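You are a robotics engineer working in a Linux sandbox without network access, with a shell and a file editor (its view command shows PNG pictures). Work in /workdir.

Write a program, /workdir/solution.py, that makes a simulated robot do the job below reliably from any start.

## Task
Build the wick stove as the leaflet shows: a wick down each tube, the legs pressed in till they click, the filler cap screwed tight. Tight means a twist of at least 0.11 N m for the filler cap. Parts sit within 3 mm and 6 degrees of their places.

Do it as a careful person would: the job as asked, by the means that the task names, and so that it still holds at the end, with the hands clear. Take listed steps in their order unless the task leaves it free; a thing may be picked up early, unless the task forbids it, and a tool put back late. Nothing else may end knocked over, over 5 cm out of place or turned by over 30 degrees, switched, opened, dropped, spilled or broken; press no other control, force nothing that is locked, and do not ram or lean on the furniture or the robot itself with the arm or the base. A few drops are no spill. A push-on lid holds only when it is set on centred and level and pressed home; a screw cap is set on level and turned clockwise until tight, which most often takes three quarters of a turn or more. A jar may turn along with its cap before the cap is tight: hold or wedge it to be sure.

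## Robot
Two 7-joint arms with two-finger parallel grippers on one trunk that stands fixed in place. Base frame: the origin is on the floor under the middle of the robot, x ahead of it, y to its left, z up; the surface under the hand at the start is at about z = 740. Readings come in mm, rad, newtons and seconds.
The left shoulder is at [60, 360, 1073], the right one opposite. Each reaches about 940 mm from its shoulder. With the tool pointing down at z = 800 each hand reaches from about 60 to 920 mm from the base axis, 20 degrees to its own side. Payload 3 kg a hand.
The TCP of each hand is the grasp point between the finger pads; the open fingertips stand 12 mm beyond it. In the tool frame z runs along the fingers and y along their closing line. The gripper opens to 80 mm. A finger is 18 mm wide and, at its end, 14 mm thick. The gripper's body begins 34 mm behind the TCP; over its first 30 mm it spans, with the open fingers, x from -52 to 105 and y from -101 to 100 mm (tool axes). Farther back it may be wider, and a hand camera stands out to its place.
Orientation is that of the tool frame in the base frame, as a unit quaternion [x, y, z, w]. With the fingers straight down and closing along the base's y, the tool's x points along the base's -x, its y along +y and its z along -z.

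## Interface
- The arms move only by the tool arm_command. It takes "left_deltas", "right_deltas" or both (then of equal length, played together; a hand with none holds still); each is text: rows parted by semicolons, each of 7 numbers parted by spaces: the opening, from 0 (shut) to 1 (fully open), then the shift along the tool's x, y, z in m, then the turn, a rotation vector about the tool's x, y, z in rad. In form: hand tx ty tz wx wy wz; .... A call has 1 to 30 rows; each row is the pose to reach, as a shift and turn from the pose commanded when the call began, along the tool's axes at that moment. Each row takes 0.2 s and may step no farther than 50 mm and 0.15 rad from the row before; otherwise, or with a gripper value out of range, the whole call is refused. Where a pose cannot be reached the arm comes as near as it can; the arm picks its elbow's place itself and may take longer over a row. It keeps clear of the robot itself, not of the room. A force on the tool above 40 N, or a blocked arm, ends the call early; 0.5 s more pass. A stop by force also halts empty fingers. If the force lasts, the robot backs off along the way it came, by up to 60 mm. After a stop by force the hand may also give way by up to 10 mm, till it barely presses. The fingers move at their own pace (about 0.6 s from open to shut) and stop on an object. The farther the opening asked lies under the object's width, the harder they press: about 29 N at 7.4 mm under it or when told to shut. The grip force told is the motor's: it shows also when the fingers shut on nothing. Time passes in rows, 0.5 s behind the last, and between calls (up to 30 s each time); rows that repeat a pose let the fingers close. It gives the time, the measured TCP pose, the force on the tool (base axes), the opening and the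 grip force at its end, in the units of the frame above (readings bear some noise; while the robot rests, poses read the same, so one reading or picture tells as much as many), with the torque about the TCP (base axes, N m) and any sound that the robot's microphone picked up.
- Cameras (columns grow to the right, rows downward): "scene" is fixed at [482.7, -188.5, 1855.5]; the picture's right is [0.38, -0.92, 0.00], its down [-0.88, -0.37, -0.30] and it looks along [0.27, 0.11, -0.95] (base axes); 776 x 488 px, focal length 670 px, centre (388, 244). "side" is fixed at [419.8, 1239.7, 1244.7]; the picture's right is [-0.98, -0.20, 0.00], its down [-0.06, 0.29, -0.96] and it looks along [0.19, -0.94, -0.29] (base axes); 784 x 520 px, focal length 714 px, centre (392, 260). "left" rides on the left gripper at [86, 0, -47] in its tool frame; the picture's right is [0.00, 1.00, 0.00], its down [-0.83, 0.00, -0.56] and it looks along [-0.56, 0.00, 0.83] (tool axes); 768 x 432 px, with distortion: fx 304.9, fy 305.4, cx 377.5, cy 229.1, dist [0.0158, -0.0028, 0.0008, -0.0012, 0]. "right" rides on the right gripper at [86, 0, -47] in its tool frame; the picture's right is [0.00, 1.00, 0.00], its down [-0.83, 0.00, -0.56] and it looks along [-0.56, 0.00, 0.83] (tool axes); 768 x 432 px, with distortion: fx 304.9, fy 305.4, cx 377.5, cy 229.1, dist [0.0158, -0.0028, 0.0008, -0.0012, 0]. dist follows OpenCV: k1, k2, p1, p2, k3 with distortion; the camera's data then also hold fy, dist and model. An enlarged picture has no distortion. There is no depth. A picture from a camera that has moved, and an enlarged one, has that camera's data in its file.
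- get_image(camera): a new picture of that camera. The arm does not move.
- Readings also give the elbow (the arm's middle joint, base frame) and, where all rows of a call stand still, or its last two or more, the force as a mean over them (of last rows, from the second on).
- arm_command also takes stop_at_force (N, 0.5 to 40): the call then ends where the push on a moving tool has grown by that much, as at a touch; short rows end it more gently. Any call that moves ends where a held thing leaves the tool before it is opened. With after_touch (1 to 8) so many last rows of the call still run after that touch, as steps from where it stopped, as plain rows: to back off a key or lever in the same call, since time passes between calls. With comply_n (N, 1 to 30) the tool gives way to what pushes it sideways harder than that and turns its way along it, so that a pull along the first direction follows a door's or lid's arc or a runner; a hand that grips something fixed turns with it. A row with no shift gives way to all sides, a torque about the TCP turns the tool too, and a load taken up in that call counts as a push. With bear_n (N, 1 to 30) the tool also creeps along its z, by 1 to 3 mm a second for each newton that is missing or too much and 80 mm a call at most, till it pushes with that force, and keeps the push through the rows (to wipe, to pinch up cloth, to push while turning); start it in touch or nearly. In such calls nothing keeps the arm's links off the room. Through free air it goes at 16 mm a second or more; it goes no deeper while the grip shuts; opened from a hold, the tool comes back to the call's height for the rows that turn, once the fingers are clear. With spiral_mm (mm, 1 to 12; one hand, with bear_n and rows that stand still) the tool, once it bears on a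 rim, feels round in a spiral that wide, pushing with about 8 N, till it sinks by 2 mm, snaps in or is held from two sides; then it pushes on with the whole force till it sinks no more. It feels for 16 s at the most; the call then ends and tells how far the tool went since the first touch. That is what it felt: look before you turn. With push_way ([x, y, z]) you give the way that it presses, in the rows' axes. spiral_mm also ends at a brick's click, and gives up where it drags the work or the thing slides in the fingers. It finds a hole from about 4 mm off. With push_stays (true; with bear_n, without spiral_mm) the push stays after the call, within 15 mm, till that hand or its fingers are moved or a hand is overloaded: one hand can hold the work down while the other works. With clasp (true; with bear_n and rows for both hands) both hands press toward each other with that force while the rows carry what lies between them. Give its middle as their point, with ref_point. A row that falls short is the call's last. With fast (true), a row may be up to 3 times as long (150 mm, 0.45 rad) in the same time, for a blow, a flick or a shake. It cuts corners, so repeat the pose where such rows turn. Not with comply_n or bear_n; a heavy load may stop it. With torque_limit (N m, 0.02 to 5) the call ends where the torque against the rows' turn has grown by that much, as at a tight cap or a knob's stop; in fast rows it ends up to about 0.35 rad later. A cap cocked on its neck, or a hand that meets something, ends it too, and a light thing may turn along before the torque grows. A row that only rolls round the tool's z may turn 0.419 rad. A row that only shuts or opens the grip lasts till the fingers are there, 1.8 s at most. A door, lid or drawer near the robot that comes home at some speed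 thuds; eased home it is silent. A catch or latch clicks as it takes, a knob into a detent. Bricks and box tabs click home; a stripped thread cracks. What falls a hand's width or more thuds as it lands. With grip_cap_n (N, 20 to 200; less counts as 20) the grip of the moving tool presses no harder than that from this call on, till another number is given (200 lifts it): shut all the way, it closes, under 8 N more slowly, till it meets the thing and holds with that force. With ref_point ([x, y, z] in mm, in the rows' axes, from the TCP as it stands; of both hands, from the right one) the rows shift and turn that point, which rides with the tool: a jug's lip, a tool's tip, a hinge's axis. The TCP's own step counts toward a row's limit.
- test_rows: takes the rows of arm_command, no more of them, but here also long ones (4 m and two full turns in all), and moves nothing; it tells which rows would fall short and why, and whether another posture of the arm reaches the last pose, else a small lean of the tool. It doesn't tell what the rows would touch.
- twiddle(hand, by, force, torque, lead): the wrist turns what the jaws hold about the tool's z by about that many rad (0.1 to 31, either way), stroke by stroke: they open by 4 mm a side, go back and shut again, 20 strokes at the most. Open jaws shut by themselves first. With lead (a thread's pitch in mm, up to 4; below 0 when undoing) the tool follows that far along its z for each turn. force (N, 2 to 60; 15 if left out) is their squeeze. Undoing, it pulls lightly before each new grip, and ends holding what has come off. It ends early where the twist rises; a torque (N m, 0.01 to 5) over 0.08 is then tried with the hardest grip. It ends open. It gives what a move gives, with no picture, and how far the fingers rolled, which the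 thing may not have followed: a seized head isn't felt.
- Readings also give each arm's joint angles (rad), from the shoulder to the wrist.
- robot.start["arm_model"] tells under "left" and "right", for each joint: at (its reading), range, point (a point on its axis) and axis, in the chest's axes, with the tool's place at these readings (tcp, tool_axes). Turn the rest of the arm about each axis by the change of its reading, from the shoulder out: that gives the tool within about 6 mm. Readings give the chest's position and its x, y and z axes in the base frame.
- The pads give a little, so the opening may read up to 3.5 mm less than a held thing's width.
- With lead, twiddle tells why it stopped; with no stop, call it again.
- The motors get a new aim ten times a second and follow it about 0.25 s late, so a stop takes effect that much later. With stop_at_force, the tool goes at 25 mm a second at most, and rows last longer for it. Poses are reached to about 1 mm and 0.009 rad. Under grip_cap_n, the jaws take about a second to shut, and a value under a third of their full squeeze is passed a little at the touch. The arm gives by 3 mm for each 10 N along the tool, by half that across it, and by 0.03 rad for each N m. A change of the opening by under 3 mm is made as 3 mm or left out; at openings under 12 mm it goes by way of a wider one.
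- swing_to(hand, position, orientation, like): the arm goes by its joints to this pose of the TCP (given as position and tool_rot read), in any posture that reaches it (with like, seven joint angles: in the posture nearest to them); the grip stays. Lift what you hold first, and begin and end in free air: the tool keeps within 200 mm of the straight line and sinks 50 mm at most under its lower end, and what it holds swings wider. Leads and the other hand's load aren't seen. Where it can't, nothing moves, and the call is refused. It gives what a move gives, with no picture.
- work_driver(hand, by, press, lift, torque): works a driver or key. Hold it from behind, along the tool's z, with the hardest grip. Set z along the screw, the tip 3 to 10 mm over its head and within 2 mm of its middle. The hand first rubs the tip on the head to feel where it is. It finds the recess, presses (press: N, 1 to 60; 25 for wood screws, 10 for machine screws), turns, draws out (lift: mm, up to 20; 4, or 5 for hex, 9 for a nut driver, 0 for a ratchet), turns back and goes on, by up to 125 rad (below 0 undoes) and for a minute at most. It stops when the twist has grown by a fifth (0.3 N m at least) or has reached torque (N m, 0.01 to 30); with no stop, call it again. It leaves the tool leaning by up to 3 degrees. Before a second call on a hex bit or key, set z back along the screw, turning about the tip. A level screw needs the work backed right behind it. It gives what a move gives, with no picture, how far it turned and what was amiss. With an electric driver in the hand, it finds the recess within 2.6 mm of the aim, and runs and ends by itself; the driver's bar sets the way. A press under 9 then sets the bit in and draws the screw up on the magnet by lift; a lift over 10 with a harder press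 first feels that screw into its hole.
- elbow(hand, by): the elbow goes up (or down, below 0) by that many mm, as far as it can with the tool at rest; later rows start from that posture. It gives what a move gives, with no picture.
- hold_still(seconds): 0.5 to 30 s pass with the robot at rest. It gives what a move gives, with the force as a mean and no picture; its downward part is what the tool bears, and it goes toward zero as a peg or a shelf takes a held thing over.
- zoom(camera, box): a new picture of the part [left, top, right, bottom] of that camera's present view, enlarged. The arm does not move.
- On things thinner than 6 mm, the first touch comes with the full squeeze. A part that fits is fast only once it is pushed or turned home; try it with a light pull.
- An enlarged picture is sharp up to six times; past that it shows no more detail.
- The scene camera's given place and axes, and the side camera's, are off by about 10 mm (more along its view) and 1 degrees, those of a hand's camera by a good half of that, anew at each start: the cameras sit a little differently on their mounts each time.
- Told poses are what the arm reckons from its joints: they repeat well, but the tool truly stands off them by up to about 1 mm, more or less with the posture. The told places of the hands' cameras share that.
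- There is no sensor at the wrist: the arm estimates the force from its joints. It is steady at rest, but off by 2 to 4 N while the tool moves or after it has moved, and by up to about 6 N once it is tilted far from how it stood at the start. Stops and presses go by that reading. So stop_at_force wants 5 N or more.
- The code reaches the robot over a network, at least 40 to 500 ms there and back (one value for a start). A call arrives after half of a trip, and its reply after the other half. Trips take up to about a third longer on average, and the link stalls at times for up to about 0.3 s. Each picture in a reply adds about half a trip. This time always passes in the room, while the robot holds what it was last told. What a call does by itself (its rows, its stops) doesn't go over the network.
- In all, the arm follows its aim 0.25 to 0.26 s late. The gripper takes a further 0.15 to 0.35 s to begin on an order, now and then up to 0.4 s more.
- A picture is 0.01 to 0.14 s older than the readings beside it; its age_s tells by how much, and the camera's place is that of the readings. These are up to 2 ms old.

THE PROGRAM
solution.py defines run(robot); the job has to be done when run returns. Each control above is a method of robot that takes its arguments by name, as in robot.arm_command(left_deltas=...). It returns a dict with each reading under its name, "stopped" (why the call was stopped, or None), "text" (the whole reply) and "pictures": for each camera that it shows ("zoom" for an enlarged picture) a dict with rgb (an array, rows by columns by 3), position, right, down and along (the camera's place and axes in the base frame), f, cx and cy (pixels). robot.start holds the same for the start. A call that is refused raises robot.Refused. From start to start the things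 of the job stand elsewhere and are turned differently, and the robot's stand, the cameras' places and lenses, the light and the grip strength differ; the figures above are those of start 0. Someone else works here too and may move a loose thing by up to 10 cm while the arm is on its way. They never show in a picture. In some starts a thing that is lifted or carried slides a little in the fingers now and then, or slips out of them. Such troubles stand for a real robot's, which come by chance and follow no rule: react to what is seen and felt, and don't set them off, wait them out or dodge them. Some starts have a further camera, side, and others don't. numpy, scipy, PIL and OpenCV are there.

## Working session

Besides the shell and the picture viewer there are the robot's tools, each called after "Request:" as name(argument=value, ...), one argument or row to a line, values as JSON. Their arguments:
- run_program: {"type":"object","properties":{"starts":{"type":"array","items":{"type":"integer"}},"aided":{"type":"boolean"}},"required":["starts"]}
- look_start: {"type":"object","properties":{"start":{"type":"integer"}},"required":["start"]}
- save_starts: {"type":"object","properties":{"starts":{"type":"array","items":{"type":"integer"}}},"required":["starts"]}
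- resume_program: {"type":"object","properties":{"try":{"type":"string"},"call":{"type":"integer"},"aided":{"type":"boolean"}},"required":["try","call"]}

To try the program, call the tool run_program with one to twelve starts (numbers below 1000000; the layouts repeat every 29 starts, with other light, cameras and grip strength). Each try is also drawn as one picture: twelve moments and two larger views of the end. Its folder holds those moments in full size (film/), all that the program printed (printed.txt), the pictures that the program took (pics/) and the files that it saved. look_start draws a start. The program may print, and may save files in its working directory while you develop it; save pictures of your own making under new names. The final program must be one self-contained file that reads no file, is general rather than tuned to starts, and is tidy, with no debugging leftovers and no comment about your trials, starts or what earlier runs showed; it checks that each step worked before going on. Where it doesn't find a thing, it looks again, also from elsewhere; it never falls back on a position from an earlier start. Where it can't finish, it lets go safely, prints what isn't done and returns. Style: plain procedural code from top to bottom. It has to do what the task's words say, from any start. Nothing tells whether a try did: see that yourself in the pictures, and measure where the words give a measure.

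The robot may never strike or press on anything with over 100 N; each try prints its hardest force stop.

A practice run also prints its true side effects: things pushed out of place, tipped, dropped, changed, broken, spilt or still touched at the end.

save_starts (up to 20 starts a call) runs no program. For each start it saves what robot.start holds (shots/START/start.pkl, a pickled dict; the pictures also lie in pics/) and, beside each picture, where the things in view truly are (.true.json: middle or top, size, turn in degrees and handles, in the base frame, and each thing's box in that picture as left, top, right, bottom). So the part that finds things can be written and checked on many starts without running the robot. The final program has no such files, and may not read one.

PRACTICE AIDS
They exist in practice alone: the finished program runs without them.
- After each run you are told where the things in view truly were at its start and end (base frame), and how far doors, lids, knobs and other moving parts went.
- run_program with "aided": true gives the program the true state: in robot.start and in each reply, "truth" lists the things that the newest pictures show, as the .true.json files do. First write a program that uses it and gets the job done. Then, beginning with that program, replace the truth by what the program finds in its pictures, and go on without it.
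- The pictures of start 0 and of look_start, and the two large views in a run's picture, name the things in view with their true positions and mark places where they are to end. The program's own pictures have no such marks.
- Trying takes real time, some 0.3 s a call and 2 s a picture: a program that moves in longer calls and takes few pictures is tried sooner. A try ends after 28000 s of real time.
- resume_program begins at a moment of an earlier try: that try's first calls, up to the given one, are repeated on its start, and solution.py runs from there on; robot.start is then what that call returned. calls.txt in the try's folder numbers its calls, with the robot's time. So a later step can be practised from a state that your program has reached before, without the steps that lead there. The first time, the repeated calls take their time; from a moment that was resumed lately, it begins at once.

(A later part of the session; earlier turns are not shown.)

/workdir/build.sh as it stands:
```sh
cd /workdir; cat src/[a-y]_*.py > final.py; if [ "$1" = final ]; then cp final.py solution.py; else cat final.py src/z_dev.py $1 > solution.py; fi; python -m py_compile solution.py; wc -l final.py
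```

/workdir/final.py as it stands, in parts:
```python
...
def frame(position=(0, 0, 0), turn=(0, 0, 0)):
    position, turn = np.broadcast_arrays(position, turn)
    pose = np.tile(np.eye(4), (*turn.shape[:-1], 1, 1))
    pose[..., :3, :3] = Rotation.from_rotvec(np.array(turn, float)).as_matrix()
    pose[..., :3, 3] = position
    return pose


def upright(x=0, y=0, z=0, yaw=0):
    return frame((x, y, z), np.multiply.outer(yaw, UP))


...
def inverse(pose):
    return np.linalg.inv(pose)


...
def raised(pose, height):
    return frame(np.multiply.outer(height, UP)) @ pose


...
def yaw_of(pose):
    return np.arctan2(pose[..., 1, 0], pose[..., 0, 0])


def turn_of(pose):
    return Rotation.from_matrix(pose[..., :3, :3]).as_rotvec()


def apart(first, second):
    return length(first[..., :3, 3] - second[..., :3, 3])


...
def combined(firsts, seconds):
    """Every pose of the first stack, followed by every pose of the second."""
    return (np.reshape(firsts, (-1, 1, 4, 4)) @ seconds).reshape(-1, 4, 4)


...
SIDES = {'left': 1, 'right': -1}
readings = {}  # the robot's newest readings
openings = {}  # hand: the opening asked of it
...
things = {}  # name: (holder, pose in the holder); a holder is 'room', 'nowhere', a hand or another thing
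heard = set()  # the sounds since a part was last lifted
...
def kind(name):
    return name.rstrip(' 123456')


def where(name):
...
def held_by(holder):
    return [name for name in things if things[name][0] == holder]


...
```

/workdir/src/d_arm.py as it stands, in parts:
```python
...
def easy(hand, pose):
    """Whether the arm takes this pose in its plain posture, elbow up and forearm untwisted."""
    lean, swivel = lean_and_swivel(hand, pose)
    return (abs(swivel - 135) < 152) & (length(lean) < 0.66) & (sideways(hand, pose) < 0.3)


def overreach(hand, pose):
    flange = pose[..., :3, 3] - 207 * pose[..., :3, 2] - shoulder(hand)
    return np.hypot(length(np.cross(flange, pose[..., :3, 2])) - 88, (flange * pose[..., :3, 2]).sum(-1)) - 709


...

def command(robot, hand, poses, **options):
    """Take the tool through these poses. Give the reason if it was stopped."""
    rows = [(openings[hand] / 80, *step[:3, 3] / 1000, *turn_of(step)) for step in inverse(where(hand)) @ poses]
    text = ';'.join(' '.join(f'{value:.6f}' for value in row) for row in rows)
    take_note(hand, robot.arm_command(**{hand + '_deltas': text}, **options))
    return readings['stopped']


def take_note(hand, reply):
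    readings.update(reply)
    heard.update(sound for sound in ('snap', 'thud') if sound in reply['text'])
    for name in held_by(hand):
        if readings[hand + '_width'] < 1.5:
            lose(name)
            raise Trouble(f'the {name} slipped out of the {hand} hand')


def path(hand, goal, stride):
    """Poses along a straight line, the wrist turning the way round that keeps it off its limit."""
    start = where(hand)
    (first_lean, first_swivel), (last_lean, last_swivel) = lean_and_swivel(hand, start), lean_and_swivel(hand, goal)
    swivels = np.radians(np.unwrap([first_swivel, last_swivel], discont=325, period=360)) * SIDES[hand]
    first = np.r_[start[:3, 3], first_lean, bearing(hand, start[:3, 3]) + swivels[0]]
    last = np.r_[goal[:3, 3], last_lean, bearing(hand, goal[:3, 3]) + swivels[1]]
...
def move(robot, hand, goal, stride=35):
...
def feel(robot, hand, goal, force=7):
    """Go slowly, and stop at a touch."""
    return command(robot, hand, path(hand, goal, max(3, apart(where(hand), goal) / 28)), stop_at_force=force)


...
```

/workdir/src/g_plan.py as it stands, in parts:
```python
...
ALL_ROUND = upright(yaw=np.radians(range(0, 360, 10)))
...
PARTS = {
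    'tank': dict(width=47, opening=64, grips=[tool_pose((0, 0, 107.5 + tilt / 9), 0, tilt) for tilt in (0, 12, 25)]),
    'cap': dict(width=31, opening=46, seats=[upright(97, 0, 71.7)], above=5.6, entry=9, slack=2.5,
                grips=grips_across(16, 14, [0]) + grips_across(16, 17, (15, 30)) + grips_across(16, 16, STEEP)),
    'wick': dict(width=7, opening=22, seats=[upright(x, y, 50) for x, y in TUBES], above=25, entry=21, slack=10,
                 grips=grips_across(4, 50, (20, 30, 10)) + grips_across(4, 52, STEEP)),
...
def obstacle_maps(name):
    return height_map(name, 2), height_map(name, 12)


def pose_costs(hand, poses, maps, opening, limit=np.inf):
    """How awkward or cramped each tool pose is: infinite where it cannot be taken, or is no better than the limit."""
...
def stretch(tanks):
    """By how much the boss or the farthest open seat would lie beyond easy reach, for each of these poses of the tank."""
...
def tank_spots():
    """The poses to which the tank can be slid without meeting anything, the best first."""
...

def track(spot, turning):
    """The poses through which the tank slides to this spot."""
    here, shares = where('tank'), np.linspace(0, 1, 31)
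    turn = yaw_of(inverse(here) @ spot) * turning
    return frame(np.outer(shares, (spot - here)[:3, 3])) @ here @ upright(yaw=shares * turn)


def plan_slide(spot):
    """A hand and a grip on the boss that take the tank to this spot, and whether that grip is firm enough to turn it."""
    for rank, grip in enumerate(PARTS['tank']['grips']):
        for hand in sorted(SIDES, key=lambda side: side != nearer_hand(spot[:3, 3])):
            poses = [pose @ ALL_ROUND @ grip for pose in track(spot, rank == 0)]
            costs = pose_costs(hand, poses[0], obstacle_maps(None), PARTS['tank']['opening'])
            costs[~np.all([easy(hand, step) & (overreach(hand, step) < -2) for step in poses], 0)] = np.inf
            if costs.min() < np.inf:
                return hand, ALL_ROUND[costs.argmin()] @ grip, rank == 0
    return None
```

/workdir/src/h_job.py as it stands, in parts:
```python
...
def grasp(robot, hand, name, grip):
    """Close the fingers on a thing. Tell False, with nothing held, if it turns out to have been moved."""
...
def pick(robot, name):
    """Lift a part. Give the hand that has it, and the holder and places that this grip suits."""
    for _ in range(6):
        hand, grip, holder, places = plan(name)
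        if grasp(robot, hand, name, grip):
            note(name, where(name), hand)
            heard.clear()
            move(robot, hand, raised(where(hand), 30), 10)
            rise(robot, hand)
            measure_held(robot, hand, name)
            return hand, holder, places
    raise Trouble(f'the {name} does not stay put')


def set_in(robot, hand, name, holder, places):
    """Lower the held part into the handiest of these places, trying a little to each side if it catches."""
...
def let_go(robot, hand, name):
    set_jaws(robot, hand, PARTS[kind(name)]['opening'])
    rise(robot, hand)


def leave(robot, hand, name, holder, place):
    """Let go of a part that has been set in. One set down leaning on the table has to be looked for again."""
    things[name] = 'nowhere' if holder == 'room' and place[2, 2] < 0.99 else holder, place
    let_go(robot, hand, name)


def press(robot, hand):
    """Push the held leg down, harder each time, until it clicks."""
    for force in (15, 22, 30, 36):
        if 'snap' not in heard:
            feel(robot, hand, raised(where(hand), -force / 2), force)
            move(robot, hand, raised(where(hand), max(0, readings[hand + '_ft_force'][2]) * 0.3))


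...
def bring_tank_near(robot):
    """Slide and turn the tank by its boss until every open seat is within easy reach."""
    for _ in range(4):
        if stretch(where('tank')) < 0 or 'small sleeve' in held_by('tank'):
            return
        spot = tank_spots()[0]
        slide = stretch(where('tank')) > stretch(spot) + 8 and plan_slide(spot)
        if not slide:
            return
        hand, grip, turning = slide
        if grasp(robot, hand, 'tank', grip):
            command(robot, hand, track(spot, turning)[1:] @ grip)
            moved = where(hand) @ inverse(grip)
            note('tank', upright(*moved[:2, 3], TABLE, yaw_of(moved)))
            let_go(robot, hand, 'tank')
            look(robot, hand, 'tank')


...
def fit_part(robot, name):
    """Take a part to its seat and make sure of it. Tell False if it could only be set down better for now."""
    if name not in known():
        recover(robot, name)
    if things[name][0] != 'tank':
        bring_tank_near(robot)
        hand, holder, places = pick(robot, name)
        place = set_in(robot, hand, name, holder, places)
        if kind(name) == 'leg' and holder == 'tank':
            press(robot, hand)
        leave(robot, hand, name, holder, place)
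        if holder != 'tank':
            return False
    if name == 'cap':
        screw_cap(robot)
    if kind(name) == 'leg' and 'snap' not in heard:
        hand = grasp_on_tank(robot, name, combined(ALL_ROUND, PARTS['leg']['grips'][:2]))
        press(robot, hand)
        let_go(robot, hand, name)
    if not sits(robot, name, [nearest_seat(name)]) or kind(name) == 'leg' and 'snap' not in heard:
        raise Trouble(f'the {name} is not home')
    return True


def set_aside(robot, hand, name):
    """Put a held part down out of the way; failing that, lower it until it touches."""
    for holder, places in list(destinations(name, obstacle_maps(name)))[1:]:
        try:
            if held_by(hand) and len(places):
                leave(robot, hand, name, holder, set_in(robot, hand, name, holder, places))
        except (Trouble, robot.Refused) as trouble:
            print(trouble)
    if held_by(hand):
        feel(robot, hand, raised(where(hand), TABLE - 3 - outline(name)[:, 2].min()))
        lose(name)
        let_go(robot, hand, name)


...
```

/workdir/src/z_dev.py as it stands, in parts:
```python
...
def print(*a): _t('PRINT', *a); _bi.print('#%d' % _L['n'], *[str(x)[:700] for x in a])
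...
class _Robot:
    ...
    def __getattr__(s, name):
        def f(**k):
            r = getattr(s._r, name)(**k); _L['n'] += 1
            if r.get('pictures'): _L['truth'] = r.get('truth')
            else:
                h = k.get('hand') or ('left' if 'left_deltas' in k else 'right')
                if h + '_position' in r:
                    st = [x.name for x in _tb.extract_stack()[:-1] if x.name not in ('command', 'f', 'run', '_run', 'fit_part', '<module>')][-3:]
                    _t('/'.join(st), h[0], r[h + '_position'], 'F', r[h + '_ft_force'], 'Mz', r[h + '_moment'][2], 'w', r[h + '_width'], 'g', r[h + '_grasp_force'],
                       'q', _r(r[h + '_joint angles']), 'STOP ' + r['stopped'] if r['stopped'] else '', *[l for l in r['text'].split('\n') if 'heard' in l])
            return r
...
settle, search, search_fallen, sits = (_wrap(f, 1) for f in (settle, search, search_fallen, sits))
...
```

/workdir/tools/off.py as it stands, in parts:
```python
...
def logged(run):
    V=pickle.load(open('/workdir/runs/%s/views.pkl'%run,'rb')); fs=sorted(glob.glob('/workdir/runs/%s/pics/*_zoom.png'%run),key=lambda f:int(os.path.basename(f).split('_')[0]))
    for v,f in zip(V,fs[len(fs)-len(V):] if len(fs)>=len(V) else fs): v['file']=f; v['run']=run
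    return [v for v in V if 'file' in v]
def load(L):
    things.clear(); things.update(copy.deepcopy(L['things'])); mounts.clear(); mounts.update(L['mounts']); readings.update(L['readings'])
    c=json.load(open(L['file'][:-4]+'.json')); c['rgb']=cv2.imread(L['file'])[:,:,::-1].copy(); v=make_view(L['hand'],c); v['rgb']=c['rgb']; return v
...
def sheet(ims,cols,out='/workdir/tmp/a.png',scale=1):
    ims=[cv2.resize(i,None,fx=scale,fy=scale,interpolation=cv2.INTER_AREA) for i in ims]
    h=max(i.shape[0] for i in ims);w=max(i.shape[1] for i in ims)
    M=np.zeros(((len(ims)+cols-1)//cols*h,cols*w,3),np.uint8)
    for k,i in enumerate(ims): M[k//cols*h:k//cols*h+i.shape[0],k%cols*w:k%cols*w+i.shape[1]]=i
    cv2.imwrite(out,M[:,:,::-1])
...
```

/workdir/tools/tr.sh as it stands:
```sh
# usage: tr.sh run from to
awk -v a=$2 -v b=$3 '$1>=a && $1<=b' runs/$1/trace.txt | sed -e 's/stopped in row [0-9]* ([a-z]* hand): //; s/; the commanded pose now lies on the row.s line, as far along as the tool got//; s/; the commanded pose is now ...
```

```bash
cd /workdir && python - <<'EOF'
import re
def sub(f, a, b):
    s = open(f).read(); assert s.count(a) == 1, (f, a, s.count(a)); open(f, 'w').write(s.replace(a, b))
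sub('src/d_arm.py', '''def command(robot, hand, poses, **options):
    """Take the tool through these poses. Give the reason if it was stopped."""
    rows = [(openings[hand] / 80, *step[:3, 3] / 1000, *turn_of(step)) for step in inverse(where(hand)) @ poses]
    text = ';'.join(' '.join(f'{value:.6f}' for value in row) for row in rows)
    take_note(hand, robot.arm_command(**{hand + '_deltas': text}, **options))
    return readings['stopped']


def take_note(hand, reply):
    readings.update(reply)
    heard.update(sound for sound in ('snap', 'thud') if sound in reply['text'])
    for name in held_by(hand):
        if readings[hand + '_width'] < 1.5:
''', '''def command(robot, hand, poses, **options):
    """Take the tool through these poses. Give the reason if it was stopped."""
    stopped = send_rows(robot, hand, inverse(where(hand)) @ poses, **options)
    if not stopped and apart(where(hand), poses[-1]) > 2:
        # Rows count from the pose last asked for, so where the tool is held back that pose is brought back to it.
        lag, shares = inverse(poses[-1]) @ where(hand), np.array([[1 / 3], [2 / 3], [1]])
        send_rows(robot, hand, frame(shares * lag[:3, 3], shares * turn_of(lag)))
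    return stopped


def send_rows(robot, hand, steps, **options):
    rows = [(openings[hand] / 80, *step[:3, 3] / 1000, *turn_of(step)) for step in steps]
    text = ';'.join(' '.join(f'{value:.6f}' for value in row) for row in rows)
    take_note(hand, robot.arm_command(**{hand + '_deltas': text}, **options))
    return readings['stopped']


def take_note(hand, reply):
    readings.update(reply)
    heard.update(sound for sound in ('snap', 'thud') if sound in reply['text'])
    for name in held_by(hand):
        if readings[hand + '_width'] < 1.5 or 'left the tool' in reply['text']:
''')
s = open('src/g_plan.py').read()
s = s[:s.index('def track(spot, turning)')] + '''def plan_slide(spot):
    """A hand, a grip on the boss, and the poses through which these take the tank as far as they can toward the spot."""
    here, shares = where('tank'), np.linspace(0, 1, 31)
    track = frame(np.outer(shares, (spot - here)[:3, 3])) @ here @ upright(yaw=shares * yaw_of(inverse(here) @ spot))
    grips = combined(ALL_ROUND, PARTS['tank']['grips'])
    poses, least, best = combined(track, grips), np.inf, None
    for hand in SIDES:
        steps = (easy(hand, poses) & (overreach(hand, poses) < -4)).reshape(len(track), -1).cumprod(0).sum(0)
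        costs = pose_costs(hand, here @ grips, obstacle_maps(None), PARTS['tank']['opening'])
        costs += np.where(steps > 4, 15 * grips[:, 2, 0] - steps, np.inf)
        if costs.min() < least:
            least, best = costs.min(), (hand, grips[costs.argmin()], track[1:steps[costs.argmin()]])
    return best
'''
s = s.replace('107.5 + tilt / 9', '108.3 + tilt / 9')
open('src/g_plan.py', 'w').write(s)
sub('src/h_job.py', '''    for _ in range(4):
        if stretch(where('tank')) < 0 or 'small sleeve' in held_by('tank'):
            return
        spot = tank_spots()[0]
        slide = stretch(where('tank')) > stretch(spot) + 8 and plan_slide(spot)
        if not slide:
            return
        hand, grip, turning = slide
        if grasp(robot, hand, 'tank', grip):
            command(robot, hand, track(spot, turning)[1:] @ grip)
''', '''    for _ in range(6):
        if stretch(where('tank')) < 10 or 'small sleeve' in held_by('tank'):
            return
        spot = tank_spots()[0]
        slide = stretch(where('tank')) > stretch(spot) + 15 and plan_slide(spot)
        if not slide:
            return
        hand, grip, track = slide
        if grasp(robot, hand, 'tank', grip):
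            command(robot, hand, track @ grip)
''')
sub('src/h_job.py', '''            feel(robot, hand, raised(where(hand), -force / 2), force)
            move(robot, hand, raised(where(hand), max(0, readings[hand + '_ft_force'][2]) * 0.3))
''', '''            feel(robot, hand, raised(where(hand), -0.7 * force), force)
''')
sub('src/h_job.py', '''def leave(robot, hand, name, holder, place):
    """Let go of a part that has been set in. One set down leaning on the table has to be looked for again."""
    things[name] = 'nowhere' if holder == 'room' and place[2, 2] < 0.99 else holder, place
    let_go(robot, hand, name)
''', '''def leave(robot, hand, name, holder, place):
    """Let go of a part that has been set in. One set down leaning on the table has to be looked for again."""
    things[name] = 'nowhere' if holder == 'room' and place[2, 2] < 0.99 else holder, place
    if kind(name) == 'leg' and holder == 'tank':
        press(robot, hand)
    let_go(robot, hand, name)
''')
sub('src/h_job.py', '''        place = set_in(robot, hand, name, holder, places)
        if kind(name) == 'leg' and holder == 'tank':
            press(robot, hand)
        leave(robot, hand, name, holder, place)
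''', '''        leave(robot, hand, name, holder, set_in(robot, hand, name, holder, places))
''')
sub('src/z_dev.py', "('command', 'f', 'run', '_run', 'fit_part', '<module>')", "('command', 'send_rows', 'f', 'run', '_run', 'fit_part', '<module>', '_run_code', '_run_module_as_main')")
EOF
bash build.sh
```

```text
1329 final.py
```

Request:
run_program(
  starts=[0,2,5,30],
  aided=true,
)

```text
start 0: the program ran to its end; ended at 707 s after 400 calls; force stops 0; side effects: none; picture: runs/016_start0/film.png
truly, at the start (base frame, mm): stove tank middle [806.0, -32.0, 792.0], turned 89.0 degrees; cotton wick middle [576.0, 244.0, 777.0], turned -85.0 degrees; cotton wick middle [616.0, 247.0, 777.0], turned -85.0 degrees; cotton wick middle [580.0, 204.0, 777.0], turned -85.0 degrees; cotton wick middle [619.0, 208.0, 777.0], turned -85.0 degrees; cotton wick middle [583.0, 164.0, 777.0], turned -85.0 degrees; cotton wick middle [623.0, 168.0, 777.0], turned -85.0 degrees; small burner sleeve middle [826.0, 436.0, 776.0], turned 176.0 degrees; large burner sleeve middle [790.0, 237.0, 775.0], turned 21.0 degrees; pan ring middle [828.0, -352.0, 755.0], turned -169.0 degrees; filler cap middle [581.0, 3.0, 751.0], turned 15.0 degrees; stove leg middle [610.0, -65.0, 811.0], turned -97.0 degrees; stove leg middle [605.0, -110.0, 811.0], turned -97.0 degrees; stove leg middle [599.0, -154.0, 811.0], turned -97.0 degrees; wick block middle [599.0, 206.0, 753.0], turned -85.0 degrees; leg block middle [605.0, -110.0, 755.0], turned -97.0 degrees
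truly, at the end (base frame, mm): stove tank middle [781.0, -62.0, 792.0], turned 116.0 degrees; cotton wick middle [799.0, -99.0, 821.0], turned 171.0 degrees; cotton wick middle [763.0, -25.0, 821.0], turned 108.0 degrees; cotton wick middle [822.0, -64.0, 821.0], turned 57.0 degrees; cotton wick middle [759.0, -95.0, 821.0], turned 175.0 degrees; cotton wick middle [804.0, -28.0, 821.0], turned -84.0 degrees; cotton wick middle [740.0, -59.0, 821.0], turned -87.0 degrees; small burner sleeve middle [781.0, -62.0, 871.0], turned 174.0 degrees; large burner sleeve middle [782.0, -61.0, 870.0], turned -11.0 degrees; pan ring middle [783.0, -63.0, 924.0], turned -124.0 degrees; filler cap middle [869.0, -20.0, 823.0], turned -77.0 degrees; stove leg middle [789.0, 33.0, 856.0], turned -93.0 degrees; stove leg middle [860.0, -115.0, 856.0], turned -135.0 degrees; stove leg middle [696.0, -103.0, 856.0], turned -93.0 degrees; wick block middle [599.0, 206.0, 753.0], turned -85.0 degrees; leg block middle [605.0, -110.0, 755.0], turned -97.0 degrees
#400 The stove is built.
#400 cpu 75 s, 105 views

start 2: the program ran to its end; ended at 1859 s after 921 calls; force stops 0; side effects: none; picture: runs/016_start2/film.png
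truly, at the start (base frame, mm): stove tank middle [821.0, -12.0, 792.0], turned -98.0 degrees; cotton wick middle [575.0, 209.0, 777.0], turned -93.0 degrees; cotton wick middle [615.0, 207.0, 777.0], turned -93.0 degrees; cotton wick middle [573.0, 169.0, 777.0], turned -93.0 degrees; cotton wick middle [613.0, 167.0, 777.0], turned -93.0 degrees; cotton wick middle [571.0, 129.0, 777.0], turned -93.0 degrees; cotton wick middle [611.0, 127.0, 777.0], turned -93.0 degrees; small burner sleeve middle [700.0, 451.0, 776.0], turned -32.0 degrees; large burner sleeve middle [830.0, 232.0, 775.0], turned -124.0 degrees; pan ring middle [811.0, -387.0, 755.0], turned 147.0 degrees; filler cap middle [591.0, -392.0, 751.0], turned 2.0 degrees; stove leg middle [618.0, -178.0, 811.0], turned -94.0 degrees; stove leg middle [615.0, -223.0, 811.0], turned -94.0 degrees; stove leg middle [613.0, -268.0, 811.0], turned -94.0 degrees; wick block middle [593.0, 168.0, 753.0], turned -93.0 degrees; leg block middle [615.0, -223.0, 755.0], turned -94.0 degrees
truly, at the end (base frame, mm): stove tank middle [715.0, -21.0, 792.0], turned -102.0 degrees; cotton wick middle [746.0, -49.0, 821.0], turned -89.0 degrees; cotton wick middle [706.0, -62.0, 821.0], turned -90.0 degrees; cotton wick middle [676.0, -34.0, 821.0], turned -88.0 degrees; cotton wick middle [753.0, -8.0, 821.0], turned -90.0 degrees; cotton wick middle [684.0, 5.0, 821.0], turned -90.0 degrees; cotton wick middle [722.0, 19.0, 821.0], turned -90.0 degrees; small burner sleeve middle [715.0, -22.0, 871.0], turned 46.0 degrees; large burner sleeve middle [715.0, -22.0, 870.0], turned -138.0 degrees; pan ring middle [713.0, -23.0, 924.0], turned 138.0 degrees; filler cap middle [619.0, -2.0, 822.0], turned 0.0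 degrees; stove leg middle [808.0, -40.0, 856.0], turned -91.0 degrees; stove leg middle [652.0, -92.0, 856.0], turned 17.0 degrees; stove leg middle [684.0, 69.0, 856.0], turned -91.0 degrees; leg block middle [615.0, -223.0, 755.0], turned -93.0 degrees; wick block middle [593.0, 167.0, 753.0], turned -93.0 degrees
#485 the small sleeve does not go in
#524 the small sleeve slipped out of the left hand
#550  truly [([681.0, 203.0, 768.0], 90)]
#564   find_fallen small sleeve  at [680.0, 203.0, 768.0] tilt 90 true-est [0.6, 0.2, -0.0] tilt 90 13s
#606  truly [([639.0, 323.0, 768.0], 90)]
#619   find_fallen small sleeve  at [639.0, 323.0, 768.0] tilt 90 true-est [0.4, 0.3, -0.0] tilt 90 8s
#838  truly [([811.0, -387.0, 755.0], 0)]
#902   find_fallen ring  at [812.0, -386.0, 756.0] tilt 0 true-est [-1.0, -1.3, -0.6] tilt 0 387s
#921 The stove is built.
#921 cpu 687 s, 289 views

start 5: the program ran to its end; ended at 697 s after 380 calls; force stops 1, the hardest at 40 N; side effects: none; picture: runs/016_start5/film.png
truly, at the start (base frame, mm): stove tank middle [823.0, 47.0, 792.0], turned -91.0 degrees; cotton wick middle [597.0, 332.0, 777.0], turned -104.0 degrees; cotton wick middle [635.0, 322.0, 777.0], turned -104.0 degrees; cotton wick middle [587.0, 293.0, 777.0], turned -104.0 degrees; cotton wick middle [625.0, 283.0, 777.0], turned -104.0 degrees; cotton wick middle [577.0, 255.0, 777.0], turned -104.0 degrees; cotton wick middle [615.0, 245.0, 777.0], turned -104.0 degrees; small burner sleeve middle [633.0, 408.0, 776.0], turned 98.0 degrees; large burner sleeve middle [908.0, 258.0, 775.0], turned -69.0 degrees; pan ring middle [794.0, -297.0, 755.0], turned 6.0 degrees; filler cap middle [615.0, 95.0, 751.0], turned 129.0 degrees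; stove leg middle [620.0, -60.0, 811.0], turned -87.0 degrees; stove leg middle [622.0, -105.0, 811.0], turned -87.0 degrees; stove leg middle [625.0, -150.0, 811.0], turned -87.0 degrees; leg block middle [622.0, -105.0, 755.0], turned -87.0 degrees; wick block middle [606.0, 288.0, 753.0], turned -104.0 degrees
truly, at the end (base frame, mm): stove tank middle [783.0, -3.0, 792.0], turned -120.0 degrees; cotton wick middle [823.0, -3.0, 821.0], turned -102.0 degrees; cotton wick middle [742.0, -3.0, 821.0], turned -103.0 degrees; cotton wick middle [803.0, -38.0, 821.0], turned -168.0 degrees; cotton wick middle [803.0, 32.0, 821.0], turned -122.0 degrees; cotton wick middle [763.0, 32.0, 821.0], turned -98.0 degrees; cotton wick middle [763.0, -38.0, 821.0], turned -162.0 degrees; small burner sleeve middle [783.0, -3.0, 871.0], turned 95.0 degrees; large burner sleeve middle [784.0, -3.0, 870.0], turned -69.0 degrees; pan ring middle [783.0, 0.0, 924.0], turned 0.0 degrees; filler cap middle [699.0, 45.0, 823.0], turned 140.0 degrees; stove leg middle [701.0, -51.0, 856.0], turned -39.0 degrees; stove leg middle [783.0, 92.0, 856.0], turned -89.0 degrees; stove leg middle [865.0, -50.0, 856.0], turned -109.0 degrees; wick block middle [606.0, 288.0, 753.0], turned -105.0 degrees; leg block middle [622.0, -105.0, 755.0], turned -87.0 degrees
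#44 the left arm did not get there: stopped in row 1 (left hand): the force on the tool passed its limit at 40 N (the readings are from after the stop); the commanded pose is now the measured one
#52 the cap slipped out of the left hand
#55  truly [([614.0, 93.0, 751.0], 0)]
#68   find_fallen cap  at [613.0, 93.0, 751.0] tilt 0 true-est [0.8, -0.4, -0.1] tilt 0 18s
#380 The stove is built.
#380 cpu 77 s, 100 views

start 30: the program ran to its end; ended at 695 s after 356 calls; force stops 1, the hardest at 40 N; side effects: none; picture: runs/016_start30/film.png
truly, at the start (base frame, mm): stove tank middle [793.0, -55.0, 792.0], turned -92.0 degrees; cotton wick middle [631.0, 194.0, 777.0], turned -76.0 degrees; cotton wick middle [669.0, 204.0, 777.0], turned -76.0 degrees; cotton wick middle [640.0, 156.0, 777.0], turned -76.0 degrees; cotton wick middle [679.0, 165.0, 777.0], turned -76.0 degrees; cotton wick middle [650.0, 117.0, 777.0], turned -76.0 degrees; cotton wick middle [689.0, 126.0, 777.0], turned -76.0 degrees; small burner sleeve middle [659.0, 377.0, 776.0], turned 88.0 degrees; large burner sleeve middle [797.0, 173.0, 775.0], turned -81.0 degrees; pan ring middle [797.0, -365.0, 755.0], turned -73.0 degrees; filler cap middle [602.0, 32.0, 751.0], turned -156.0 degrees; stove leg middle [604.0, -275.0, 811.0], turned -83.0 degrees; stove leg middle [610.0, -320.0, 811.0], turned -83.0 degrees; stove leg middle [615.0, -365.0, 811.0], turned -83.0 degrees; leg block middle [610.0, -320.0, 755.0], turned -83.0 degrees; wick block middle [660.0, 160.0, 753.0], turned -76.0 degrees
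truly, at the end (base frame, mm): stove tank middle [695.0, -109.0, 792.0], turned -117.0 degrees; cotton wick middle [713.0, -72.0, 821.0], turned -77.0 degrees; cotton wick middle [654.0, -111.0, 821.0], turned -73.0 degrees; cotton wick middle [676.0, -146.0, 821.0], turned -74.0 degrees; cotton wick middle [672.0, -74.0, 821.0], turned -74.0 degrees; cotton wick middle [735.0, -106.0, 821.0], turned -73.0 degrees; cotton wick middle [717.0, -142.0, 821.0], turned -79.0 degrees; small burner sleeve middle [694.0, -108.0, 871.0], turned 86.0 degrees; large burner sleeve middle [695.0, -109.0, 870.0], turned -79.0 degrees; pan ring middle [695.0, -107.0, 924.0], turned 3.0 degrees; filler cap middle [608.0, -65.0, 823.0], turned -154.0 degrees; stove leg middle [779.0, -152.0, 856.0], turned -86.0 degrees; stove leg middle [690.0, -14.0, 856.0], turned -85.0 degrees; stove leg middle [615.0, -160.0, 856.0], turned -56.0 degrees; leg block middle [610.0, -320.0, 755.0], turned -83.0 degrees; wick block middle [660.0, 160.0, 753.0], turned -76.0 degrees
#237 the left arm did not get there: out of its reach
#356 The stove is built.
#356 cpu 65 s, 95 views
```

```bash
cd /workdir && echo S5; bash tools/tr.sh 016_start5 36 55 150; echo S30; grep -n "40 N" runs/016_start30/trace.txt | cut -c1-150;  bash tools/tr.sh 016_start30 234 241 150
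```

```text
S5
 36 88.2 grasp/travel/move l [820,45,915] F [-0,1,-1] w 63.9 g 0.0 
 37 91.7 grasp/travel/move l [819,45,915] F [-1,0,-0] w 63.9 g 0.0 
 38 93.0 settle tank [0.92,719] at [823,47,792] tilt 0 true-est [0,0,0] tilt 0 0s
 39 93.0 btn/grasp/move l [822,47,868] F [0,0,0] w 63.9 g 0.0 
 40 95.0 btn/grasp/feel l [822,46,849] F [-1,-1,0] w 63.9 g 0.1 
 41 97.1 btn/grasp/set_jaws l [822,46,849] F [0,-1,0] w 47.3 g 26.0 
 42 99.3 btn l [782,-2,849] F [0,2,-0] w 47.3 g 25.7 
 43 106.0 btn/let_go/set_jaws l [782,-2,849] F [-0,0,-0] w 64.3 g 0.1 
 44 107.5 let_go/rise/move l [782,-2,849] F [-1,-1,-2] w 64.3 g 0.0 STOP the force on the tool passed its limit at 40 N (the readings are from after t
 44 108.3 PRINT the left arm did not get there: the force on the tool passed its limit at 40 N (the readings are from after the stop)
 45 108.3 free_hands/rise/move l [782,-1,915] F [-0,-1,-0] w 64.3 g 0.2 
 45 109.8 plan cap left tilt 15 tank [1] 0.4s
 46 109.8 grasp/travel/move l [615,93,916] F [1,-0,-0] w 46.2 g 0.1 
 47 113.7 settle cap [0,92] at [615,94,751] tilt 0 true-est [0,0,0] tilt 0 0s
 48 113.7 pick/grasp/move l [614,94,785] F [-0,-0,0] w 46.2 g 0.1 
 49 116.6 settle cap [0.91,86] at [615,94,751] tilt 0 true-est [0,1,0] tilt 0 0s
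 50 116.6 pick/grasp/feel l [614,93,756] F [-0,0,0] w 46.2 g 0.1 
 51 119.8 pick/grasp/set_jaws l [614,93,756] F [-0,0,0] w 30.9 g 26.4 
 52 121.3 pick/move l [614,93,787] F [-0,-0,-2] w 0.0 g 19.4 STOP the held thing left the tool
 52 122.8 PRINT the cap slipped out of the left hand
 53 122.8 free_hands/set_jaws l [614,93,787] F [-0,-0,-2] w 11.9 g 0.2 
 54 124.3 free_hands/rise/move l [613,93,950] F [-2,0,-1] w 11.9 g 0.0 
 55 126.8 PRINT truly [([614,93,751],0)]
S30
58: 52  140.9 bring_tank_near/let_go/set_jaws r [693.1, -105.1, 849.5] F [-0.8, 2.5, -2.9] Mz -0.05 w 64.0 g 0.1 q [0.8, 0.7, -0.5, 1.8, 0.3, 0.5, -2.
234 478.5 let_go/rise/move l [716,-142,917] F [1,0,-1] w 21.8 g 0.1 
235 479.9 settle tank [0.95,440] at [694,-109,792] tilt 0 true-est [0,0,0] tilt 0 0s
235 479.9 sits wick 6 1.0 at [716,-143,822] tilt 0 true-est [-0,0,-0] tilt 0 0s
235 479.9 plan small sleeve left tilt 20 tank [1] 0.3s
236 479.9 grasp/travel/move l [656,375,915] F [0,-0,1] w 71.8 g 0.0 
237 484.8 grasp/travel/move l [653,374,914] F [0,0,0] w 71.8 g 0.0 
237 486.2 PRINT the left arm did not get there: out of its reach
238 486.2 free_hands/rise/move l [653,374,916] F [-0,1,0] w 71.8 g 0.0 
238 487.2 plan small sleeve left tilt 20 tank [1] 0.3s
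239 487.2 grasp/travel/move l [659,377,916] F [0,-0,0] w 71.8 g 0.0 
240 489.4 settle small sleeve [1,61] at [659,377,776] tilt 0 true-est [0,0,-0] tilt 0 0s
241 489.4 pick/grasp/move l [658,376,833] F [0,-1,0] w 71.8 g 0.0 
```

```bash
cd /workdir && grep " plan \|PRINT" runs/016_start2/trace.txt | cut -c1-90; grep "measure_held" runs/016_start2/trace.txt | awk '{print $4,$5}' | sort | uniq -c | sort -rn | head -12
```

```text
 61  139.2   plan cap right tilt 15 tank [1.0] 0.2s
 66  145.8   plan cap right tilt 15 tank [1.0] 0.2s
157  318.1   plan wick 1 left tilt 20 tank [-1.0, 1.0] 0.3s
197  386.1   plan wick 2 left tilt 10 tank [-1.0, 1.0] 0.3s
238  456.7   plan wick 3 left tilt 20 tank [-1.0, 1.0] 0.2s
279  528.9   plan wick 4 left tilt 10 tank [-1.0, 1.0] 0.3s
319  600.5   plan wick 5 left tilt 20 tank [-1.0, 1.0] 0.3s
363  678.0   plan wick 6 left tilt 20 tank [-1.0, 1.0] 0.2s
405  751.2   plan small sleeve left tilt 20 tank [1.0] 0.3s
485  853.5 PRINT the small sleeve does not go in
515  907.1   plan small sleeve left tilt 20 tank [1.0] 0.3s
524  925.2 PRINT the small sleeve slipped out of the left hand
550  974.2 PRINT  truly [([681.0, 203.0, 768.0], 90)]
564 1004.6 PRINT   find_fallen small sleeve  at [680.0, 203.0, 768.0] tilt 90 true-est [0.
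564 1004.6   plan small sleeve left tilt -90 room [0.0] 0.7s
606 1083.5 PRINT  truly [([639.0, 323.0, 768.0], 90)]
619 1109.1 PRINT   find_fallen small sleeve  at [639.0, 323.0, 768.0] tilt 90 true-est [0.
619 1109.1   plan small sleeve left tilt -55 tank [1.0] 0.3s
663 1193.5   plan large sleeve left tilt 0 tank [-1.0, 1.0] 0.2s
706 1269.8   plan leg 1 right tilt 10 tank [1.0] 0.3s
748 1345.1   plan leg 2 right tilt 10 tank [1.0] 0.3s
790 1420.2   plan leg 3 right tilt 20 tank [1.0] 0.2s
838 1500.0 PRINT  truly [([811.0, -387.0, 755.0], 0)]
902 1820.2 PRINT   find_fallen ring  at [812.0, -386.0, 756.0] tilt 0 true-est [-1.0, -1.3
902 1820.2   plan ring right tilt 0 tank [1.0] 0.1s
921 1858.6 PRINT The stove is built.
921 1858.6 PRINT cpu 687 s, 289 views
     16 small sleeve
      2 wick 6
      2 wick 5
      2 wick 4
      2 wick 3
      2 wick 2
      2 wick 1
      2 ring 1.0
      2 leg 3
      2 leg 2
      2 leg 1
      2 large sleeve
```

```bash
cd /workdir && bash tools/tr.sh 016_start2 172 198 130; bash tools/tr.sh 016_start2 412 430 130
```

```text
172 339.6 set_in/move l [722,19,893] F [0,-0,-0] w 7.8 g 33.2 
173 341.6 set_in/feel l [722,18,860] F [-0,-0,0] w 7.8 g 32.7 
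174 344.4 leave/let_go/set_jaws l [722,18,860] F [-0,-0,0] w 21.8 g 0.0 
175 345.8 let_go/rise/move l [722,18,952] F [0,0,0] w 21.8 g 0.0 
176 347.4 settle tank [0.91,698] at [714,-21,792] tilt 0 true-est [-0,0,0] tilt 0 0s
176 347.4 sits wick 1 1.0 at [722,19,822] tilt 0 true-est [0,0,-0] tilt 0 0s
177 347.4 find/travel/move l [620,229,1090] F [0,-0,-0] w 80.1 g 0.1 
178 350.0 search ring 0.0 lost 2s
179 350.0 park/travel/move l [599,420,1060] F [-1,-1,1] w 80.1 g 0.0 
180 353.7 find/travel/move r [619,-229,1090] F [-2,-1,1] w 79.8 g 0.1 
181 355.3 search ring 0.0 lost 2s
182 355.3 park/travel/move r [600,-380,1059] F [-1,-0,1] w 79.8 g 0.0 
183 358.9 find/travel/move l [779,300,1090] F [-0,-0,-0] w 80.1 g 0.0 
184 360.9 search ring 0.0 lost 2s
185 360.9 park/travel/move l [599,419,1059] F [0,0,-0] w 80.1 g 0.0 
186 364.8 find/travel/move r [759,-298,1090] F [-2,-0,1] w 79.8 g 0.1 
187 366.6 search ring 0.0 lost 2s
188 366.6 park/travel/move r [600,-380,1058] F [-1,-0,-0] w 79.8 g 0.0 
189 370.1 find/travel/move l [559,420,1090] F [0,0,-0] w 80.1 g 0.1 
190 371.5 search ring 0.0 lost 2s
191 371.5 find/travel/move l [559,60,1091] F [-1,0,-0] w 80.1 g 0.1 
192 376.0 search ring 0.0 lost 2s
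193 376.0 park/travel/move l [599,420,1059] F [0,0,1] w 80.1 g 0.1 
194 380.5 find/travel/move r [559,-379,1089] F [-1,-1,1] w 79.8 g 0.1 
195 381.7 search ring 0.0 lost 1s
196 381.7 find/travel/move r [730,-59,1089] F [-2,-0,0] w 79.8 g 0.0 
197 386.1 search ring 0.0 lost 2s
197 386.1 plan wick 2 left tilt 10 tank [-1,1] 0.3s
198 386.1 park/travel/move r [600,-380,1060] F [-1,0,0] w 79.8 g 0.1 
412 763.9 pick/grasp/set_jaws l [698,452,794] F [1,0,1] w 54.6 g 33.2 
413 765.7 pick/move l [698,451,825] F [-0,1,-0] w 54.3 g 31.7 
414 767.1 pick/rise/move l [697,452,991] F [0,0,-1] w 54.3 g 31.2 
415 769.5 measure_held small sleeve 0.0 at [699,453,962] tilt 1 true-est [-4,1,-4] tilt 12 0s
416 769.5 travel/rise/move l [698,452,1002] F [-0,1,0] w 54.3 g 31.5 
417 770.8 set_in/travel/move l [713,-21,1003] F [-0,1,0] w 54.3 g 31.6 
418 774.3 set_in/travel/move l [712,-21,953] F [-2,-0,-1] w 54.3 g 31.3 
419 775.3 measure_held small sleeve 1.0 at [715,-22,925] tilt 1 true-est [-5,0,-5] tilt 14 0s
420 775.3 settle tank [0,526] at [714,-22,792] tilt 0 true-est [-0,-0,-0] tilt 0 0s
421 775.3 set_in/move l [713,-21,926] F [-0,0,1] w 54.3 g 31.5 
422 777.3 set_in/feel l [713,-21,909] F [0,0,0] w 54.3 g 31.5 STOP force
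423 779.8 travel/rise/move l [713,-21,1002] F [0,-0,0] w 54.3 g 31.7 
424 781.5 set_in/travel/move l [712,-21,1002] F [-0,-2,0] w 54.3 g 31.7 
425 782.3 set_in/travel/move l [712,-21,953] F [0,-0,-0] w 54.3 g 31.7 
426 783.4 measure_held small sleeve 1.0 at [714,-21,924] tilt 0 true-est [-5,1,-5] tilt 11 0s
427 783.4 settle tank [0.89,529] at [714,-22,792] tilt 0 true-est [-0,-0,0] tilt 0 0s
428 783.4 set_in/move l [712,-21,925] F [1,0,0] w 54.3 g 32.3 
429 785.5 set_in/feel l [713,-20,909] F [1,-0,1] w 54.3 g 32.1 STOP force
430 787.9 travel/rise/move l [712,-21,1001] F [0,-0,-1] w 54.3 g 31.1 
```

```bash
cd /workdir && awk '$1>=48 && $1<=53' runs/016_start30/trace.txt | cut -c1-210; awk '$1>=236 && $1<=239' runs/016_start30/trace.txt | cut -c1-170; ls runs/016_start30/pics | head -20 | tr '\n' ' '
```

```text
 48  127.5 bring_tank_near/grasp/move r [792.6, -54.8, 867.7] F [-0.8, 0.9, -1.4] Mz -0.08 w 64.0 g 0.0 q [0.6, 0.9, -0.3, 1.2, 0.3, 0.8, -3.2] 
 49  129.7 bring_tank_near/grasp/feel r [793.1, -54.7, 849.6] F [0.7, 1.4, -1.2] Mz 0.04 w 64.0 g 0.0 q [0.6, 1.0, -0.2, 1.2, 0.3, 0.8, -3.2] 
 50  132.0 bring_tank_near/grasp/set_jaws r [793.1, -54.6, 849.9] F [0.5, 2.1, -0.8] Mz -0.24 w 47.4 g 43.0 q [0.6, 1.0, -0.3, 1.2, 0.3, 0.8, -3.2] 
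 51  134.1 bring_tank_near r [693.6, -105.1, 849.4] F [4.0, 0.2, -1.9] Mz 0.22 w 47.0 g 40.6 q [0.8, 0.7, -0.5, 1.8, 0.3, 0.5, -2.7] 
 52  140.9 bring_tank_near/let_go/set_jaws r [693.1, -105.1, 849.5] F [-0.8, 2.5, -2.9] Mz -0.05 w 64.0 g 0.1 q [0.8, 0.7, -0.5, 1.8, 0.3, 0.5, -2.7] STOP stopped in row 2 (right hand): the force on the tool pa
 53  142.4 let_go/rise/move r [692.8, -105.2, 915.6] F [0.1, 0.7, -3.1] Mz 0.08 w 64.0 g 0.0 q [0.9, 0.6, -0.5, 1.8, 0.2, 0.7, -2.6] 
236  479.9 grasp/travel/move l [656.1, 375.8, 915.1] F [0.8, -0.2, 1.8] Mz 0.05 w 71.8 g 0.0 q [0.2, 0.3, -0.2, 2.3, 0.1, 0.2, -3.2] 
237  484.8 grasp/travel/move l [653.8, 374.7, 914.1] F [0.1, 0.9, 0.0] Mz -0.09 w 71.8 g 0.0 q [0.2, 0.3, -0.2, 2.3, 0.1, 0.2, -3.2] 
237  486.2 PRINT the left arm did not get there: out of its reach
238  486.2 free_hands/rise/move l [653.9, 374.8, 916.0] F [-0.2, 1.3, 0.2] Mz -0.11 w 71.8 g 0.0 q [0.2, 0.3, -0.2, 2.3, 0.1, 0.2, -3.2] 
238  487.2   plan small sleeve left tilt 20 tank [1.0] 0.3s
239  487.2 grasp/travel/move l [659.0, 377.0, 916.7] F [0.2, -0.7, 0.3] Mz 0.07 w 71.8 g 0.0 q [0.6, 0.3, -0.6, 2.2, -0.1, 0.3, -2.4] 
000_left.json 000_left.png 000_right.json 000_right.png 000_scene.json 000_scene.png 000_side.json 000_side.png 007_zoom.json 007_zoom.png 011_zoom.json 011_zoom.png 015_zoom.json 015_zoom.png 017_zoom.json 017_zoom.png 024_zoom.json 024_zoom.png 028_zoom.json 028_zoom.png 
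```

```bash
cd /workdir && cat > tmp/q1.py <<'EOF'
exec(open('tools/off.py').read())
V=logged('016_start2')
print(V[0]['readings']['arm_model']['left']['range'])
import re
rows=[]
for f in glob.glob('runs/01[56]_*/trace.txt'):
    for l in open(f):
        m=re.search(r' ([lr]) (\[[^]]*\]) F.* q (\[[^]]*\])',l)
        if m: rows.append(eval(m.group(2))+eval(m.group(3)))
R=np.array(rows); print(R[:,3:].min(0),R[:,3:].max(0)); print(np.unique(R[:,8],return_counts=True))
print(np.unique(np.round(R[R[:,8]<0.15]/[50,50,50,.2,.2,.2,.2,.2,.1,.5])*[50,50,50,.2,.2,.2,.2,.2,.1,.5],axis=0)[::4])
ims=[]
for L in V:
    if L['n'] in (181,187,195,197):
        v=load(L); ims.append(v['rgb'])
sheet(ims,2,scale=.8)
EOF
python tmp/q1.py
```

```text
[[-2.86234, 2.86234], [-1.72788, 1.72788], [-2.86234, 2.86234], [0.10472, 3.03687], [-2.86234, 2.86234], [-0.57596, 3.12414], [-3.64774, 2.07694]]
[-0.8 -0.4 -1.8  0.8 -1.3 -0.4 -3.7] [1.9 1.3 1.1 2.8 1.5 1.8 1.7]
(array([-0.4, -0.3, -0.2, -0.1,  0. ,  0.1,  0.2,  0.3,  0.4,  0.5,  0.6,  0.7,  0.8,  0.9,  1. ,  1.1,  1.2,  1.3,  1.4,  1.5,  1.6,  1.8]), array([  2,  14,  21,  44,  44,  55, 152, 116, 151, 139, 275, 195, 248, 205, 130,  95,  58,  38,  19,   3,   1,   2]))
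[[ 500.    50.   900.     0.6    0.2   -0.     2.8    0.    -0.3   -3. ]
 [ 550.   -50.  1000.     1.     0.2   -0.2    2.2    0.4    0.    -3.5]
 [ 550.   200.   850.     0.4    0.4   -0.     2.4    0.    -0.1   -3. ]
 [ 550.   250.   950.     0.4    0.    -0.2    2.8   -0.2   -0.2   -3. ]
 [ 550.   450.   950.     0.2   -0.    -0.4    2.8    0.    -0.2   -3. ]
 [ 600.  -450.   800.    -0.2    0.4    0.     2.4    0.    -0.    -3.5]
 [ 600.  -350.   850.     0.2    0.4   -0.     2.4    0.2    0.    -3.5]
 [ 600.  -200.   850.    -0.     0.4    0.2    2.2   -0.6    0.1   -2.5]
 [ 600.  -150.   900.     0.2    0.4    0.     2.2    0.    -0.1   -3.5]
 [ 600.   -50.   850.     0.2    0.4    0.     2.2   -0.6   -0.1   -2.5]
 [ 600.   -50.   900.     0.2    0.6    0.2    1.8   -0.8    0.1   -2.5]
 [ 600.   150.   800.     0.2    0.4    0.     2.2   -0.4   -0.1   -3. ]
 [ 600.   150.   850.    -0.2    0.4    0.4    2.2   -1.2    0.1   -2.5]
 [ 600.   150.   850.     0.     0.4    0.2    2.4   -0.4    0.    -3. ]
 [ 600.   200.   800.     0.2    0.4   -0.     2.4   -0.8   -0.1   -2.5]
 [ 600.   200.   850.     0.4    0.4   -0.     2.2    0.2    0.    -3.5]
 [ 600.   200.  1000.     0.4    0.    -0.2    2.4    0.    -0.    -3. ]
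 [ 600.   250.   850.     0.2    0.4    0.     2.4    0.    -0.1   -3. ]
 [ 600.   250.   900.     0.4    0.2   -0.2    2.4   -0.2   -0.3   -3. ]
 [ 600.   300.   850.     0.2    0.4   -0.     2.4    0.2    0.    -3. ]
 [ 600.   350.   850.     0.     0.4   -0.     2.4   -0.2   -0.3   -3. ]
 [ 600.   450.   900.    -0.     0.2   -0.2    2.4   -0.4   -0.3   -2.5]
 [ 600.   450.   950.     0.     0.    -0.2    2.6   -0.2   -0.2   -3. ]
 [ 650.   100.   800.     0.4    0.6    0.     2.     0.     0.1   -3.5]
 [ 650.   200.   800.     0.2    0.6   -0.     2.2    0.2   -0.    -3.5]
 [ 650.   300.   800.     0.     0.4    0.     2.2    0.2   -0.1   -3.5]
 [ 650.   300.   800.     1.2    0.8   -0.8    2.2    0.6   -0.1   -2.5]
 [ 650.   400.   800.    -0.4    0.6    0.2    2.2   -0.4   -0.    -3. ]
 [ 650.   400.   850.     0.4    0.4   -0.4    2.2   -0.     0.1   -2.5]
 [ 700.   150.   800.     0.4    0.6   -0.     2.    -0.    -0.1   -3. ]
 [ 700.   300.   750.     0.     0.6    0.     2.     0.     0.1   -3.5]
 [ 700.   350.   800.     0.     0.6   -0.2    2.    -1.2   -0.2   -2. ]
 [ 700.   350.   900.    -0.4    0.4    0.2    2.    -0.8    0.1   -2.5]
 [ 750.   300.   800.    -0.2    0.6    0.2    2.    -0.6    0.1   -2.5]]
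```

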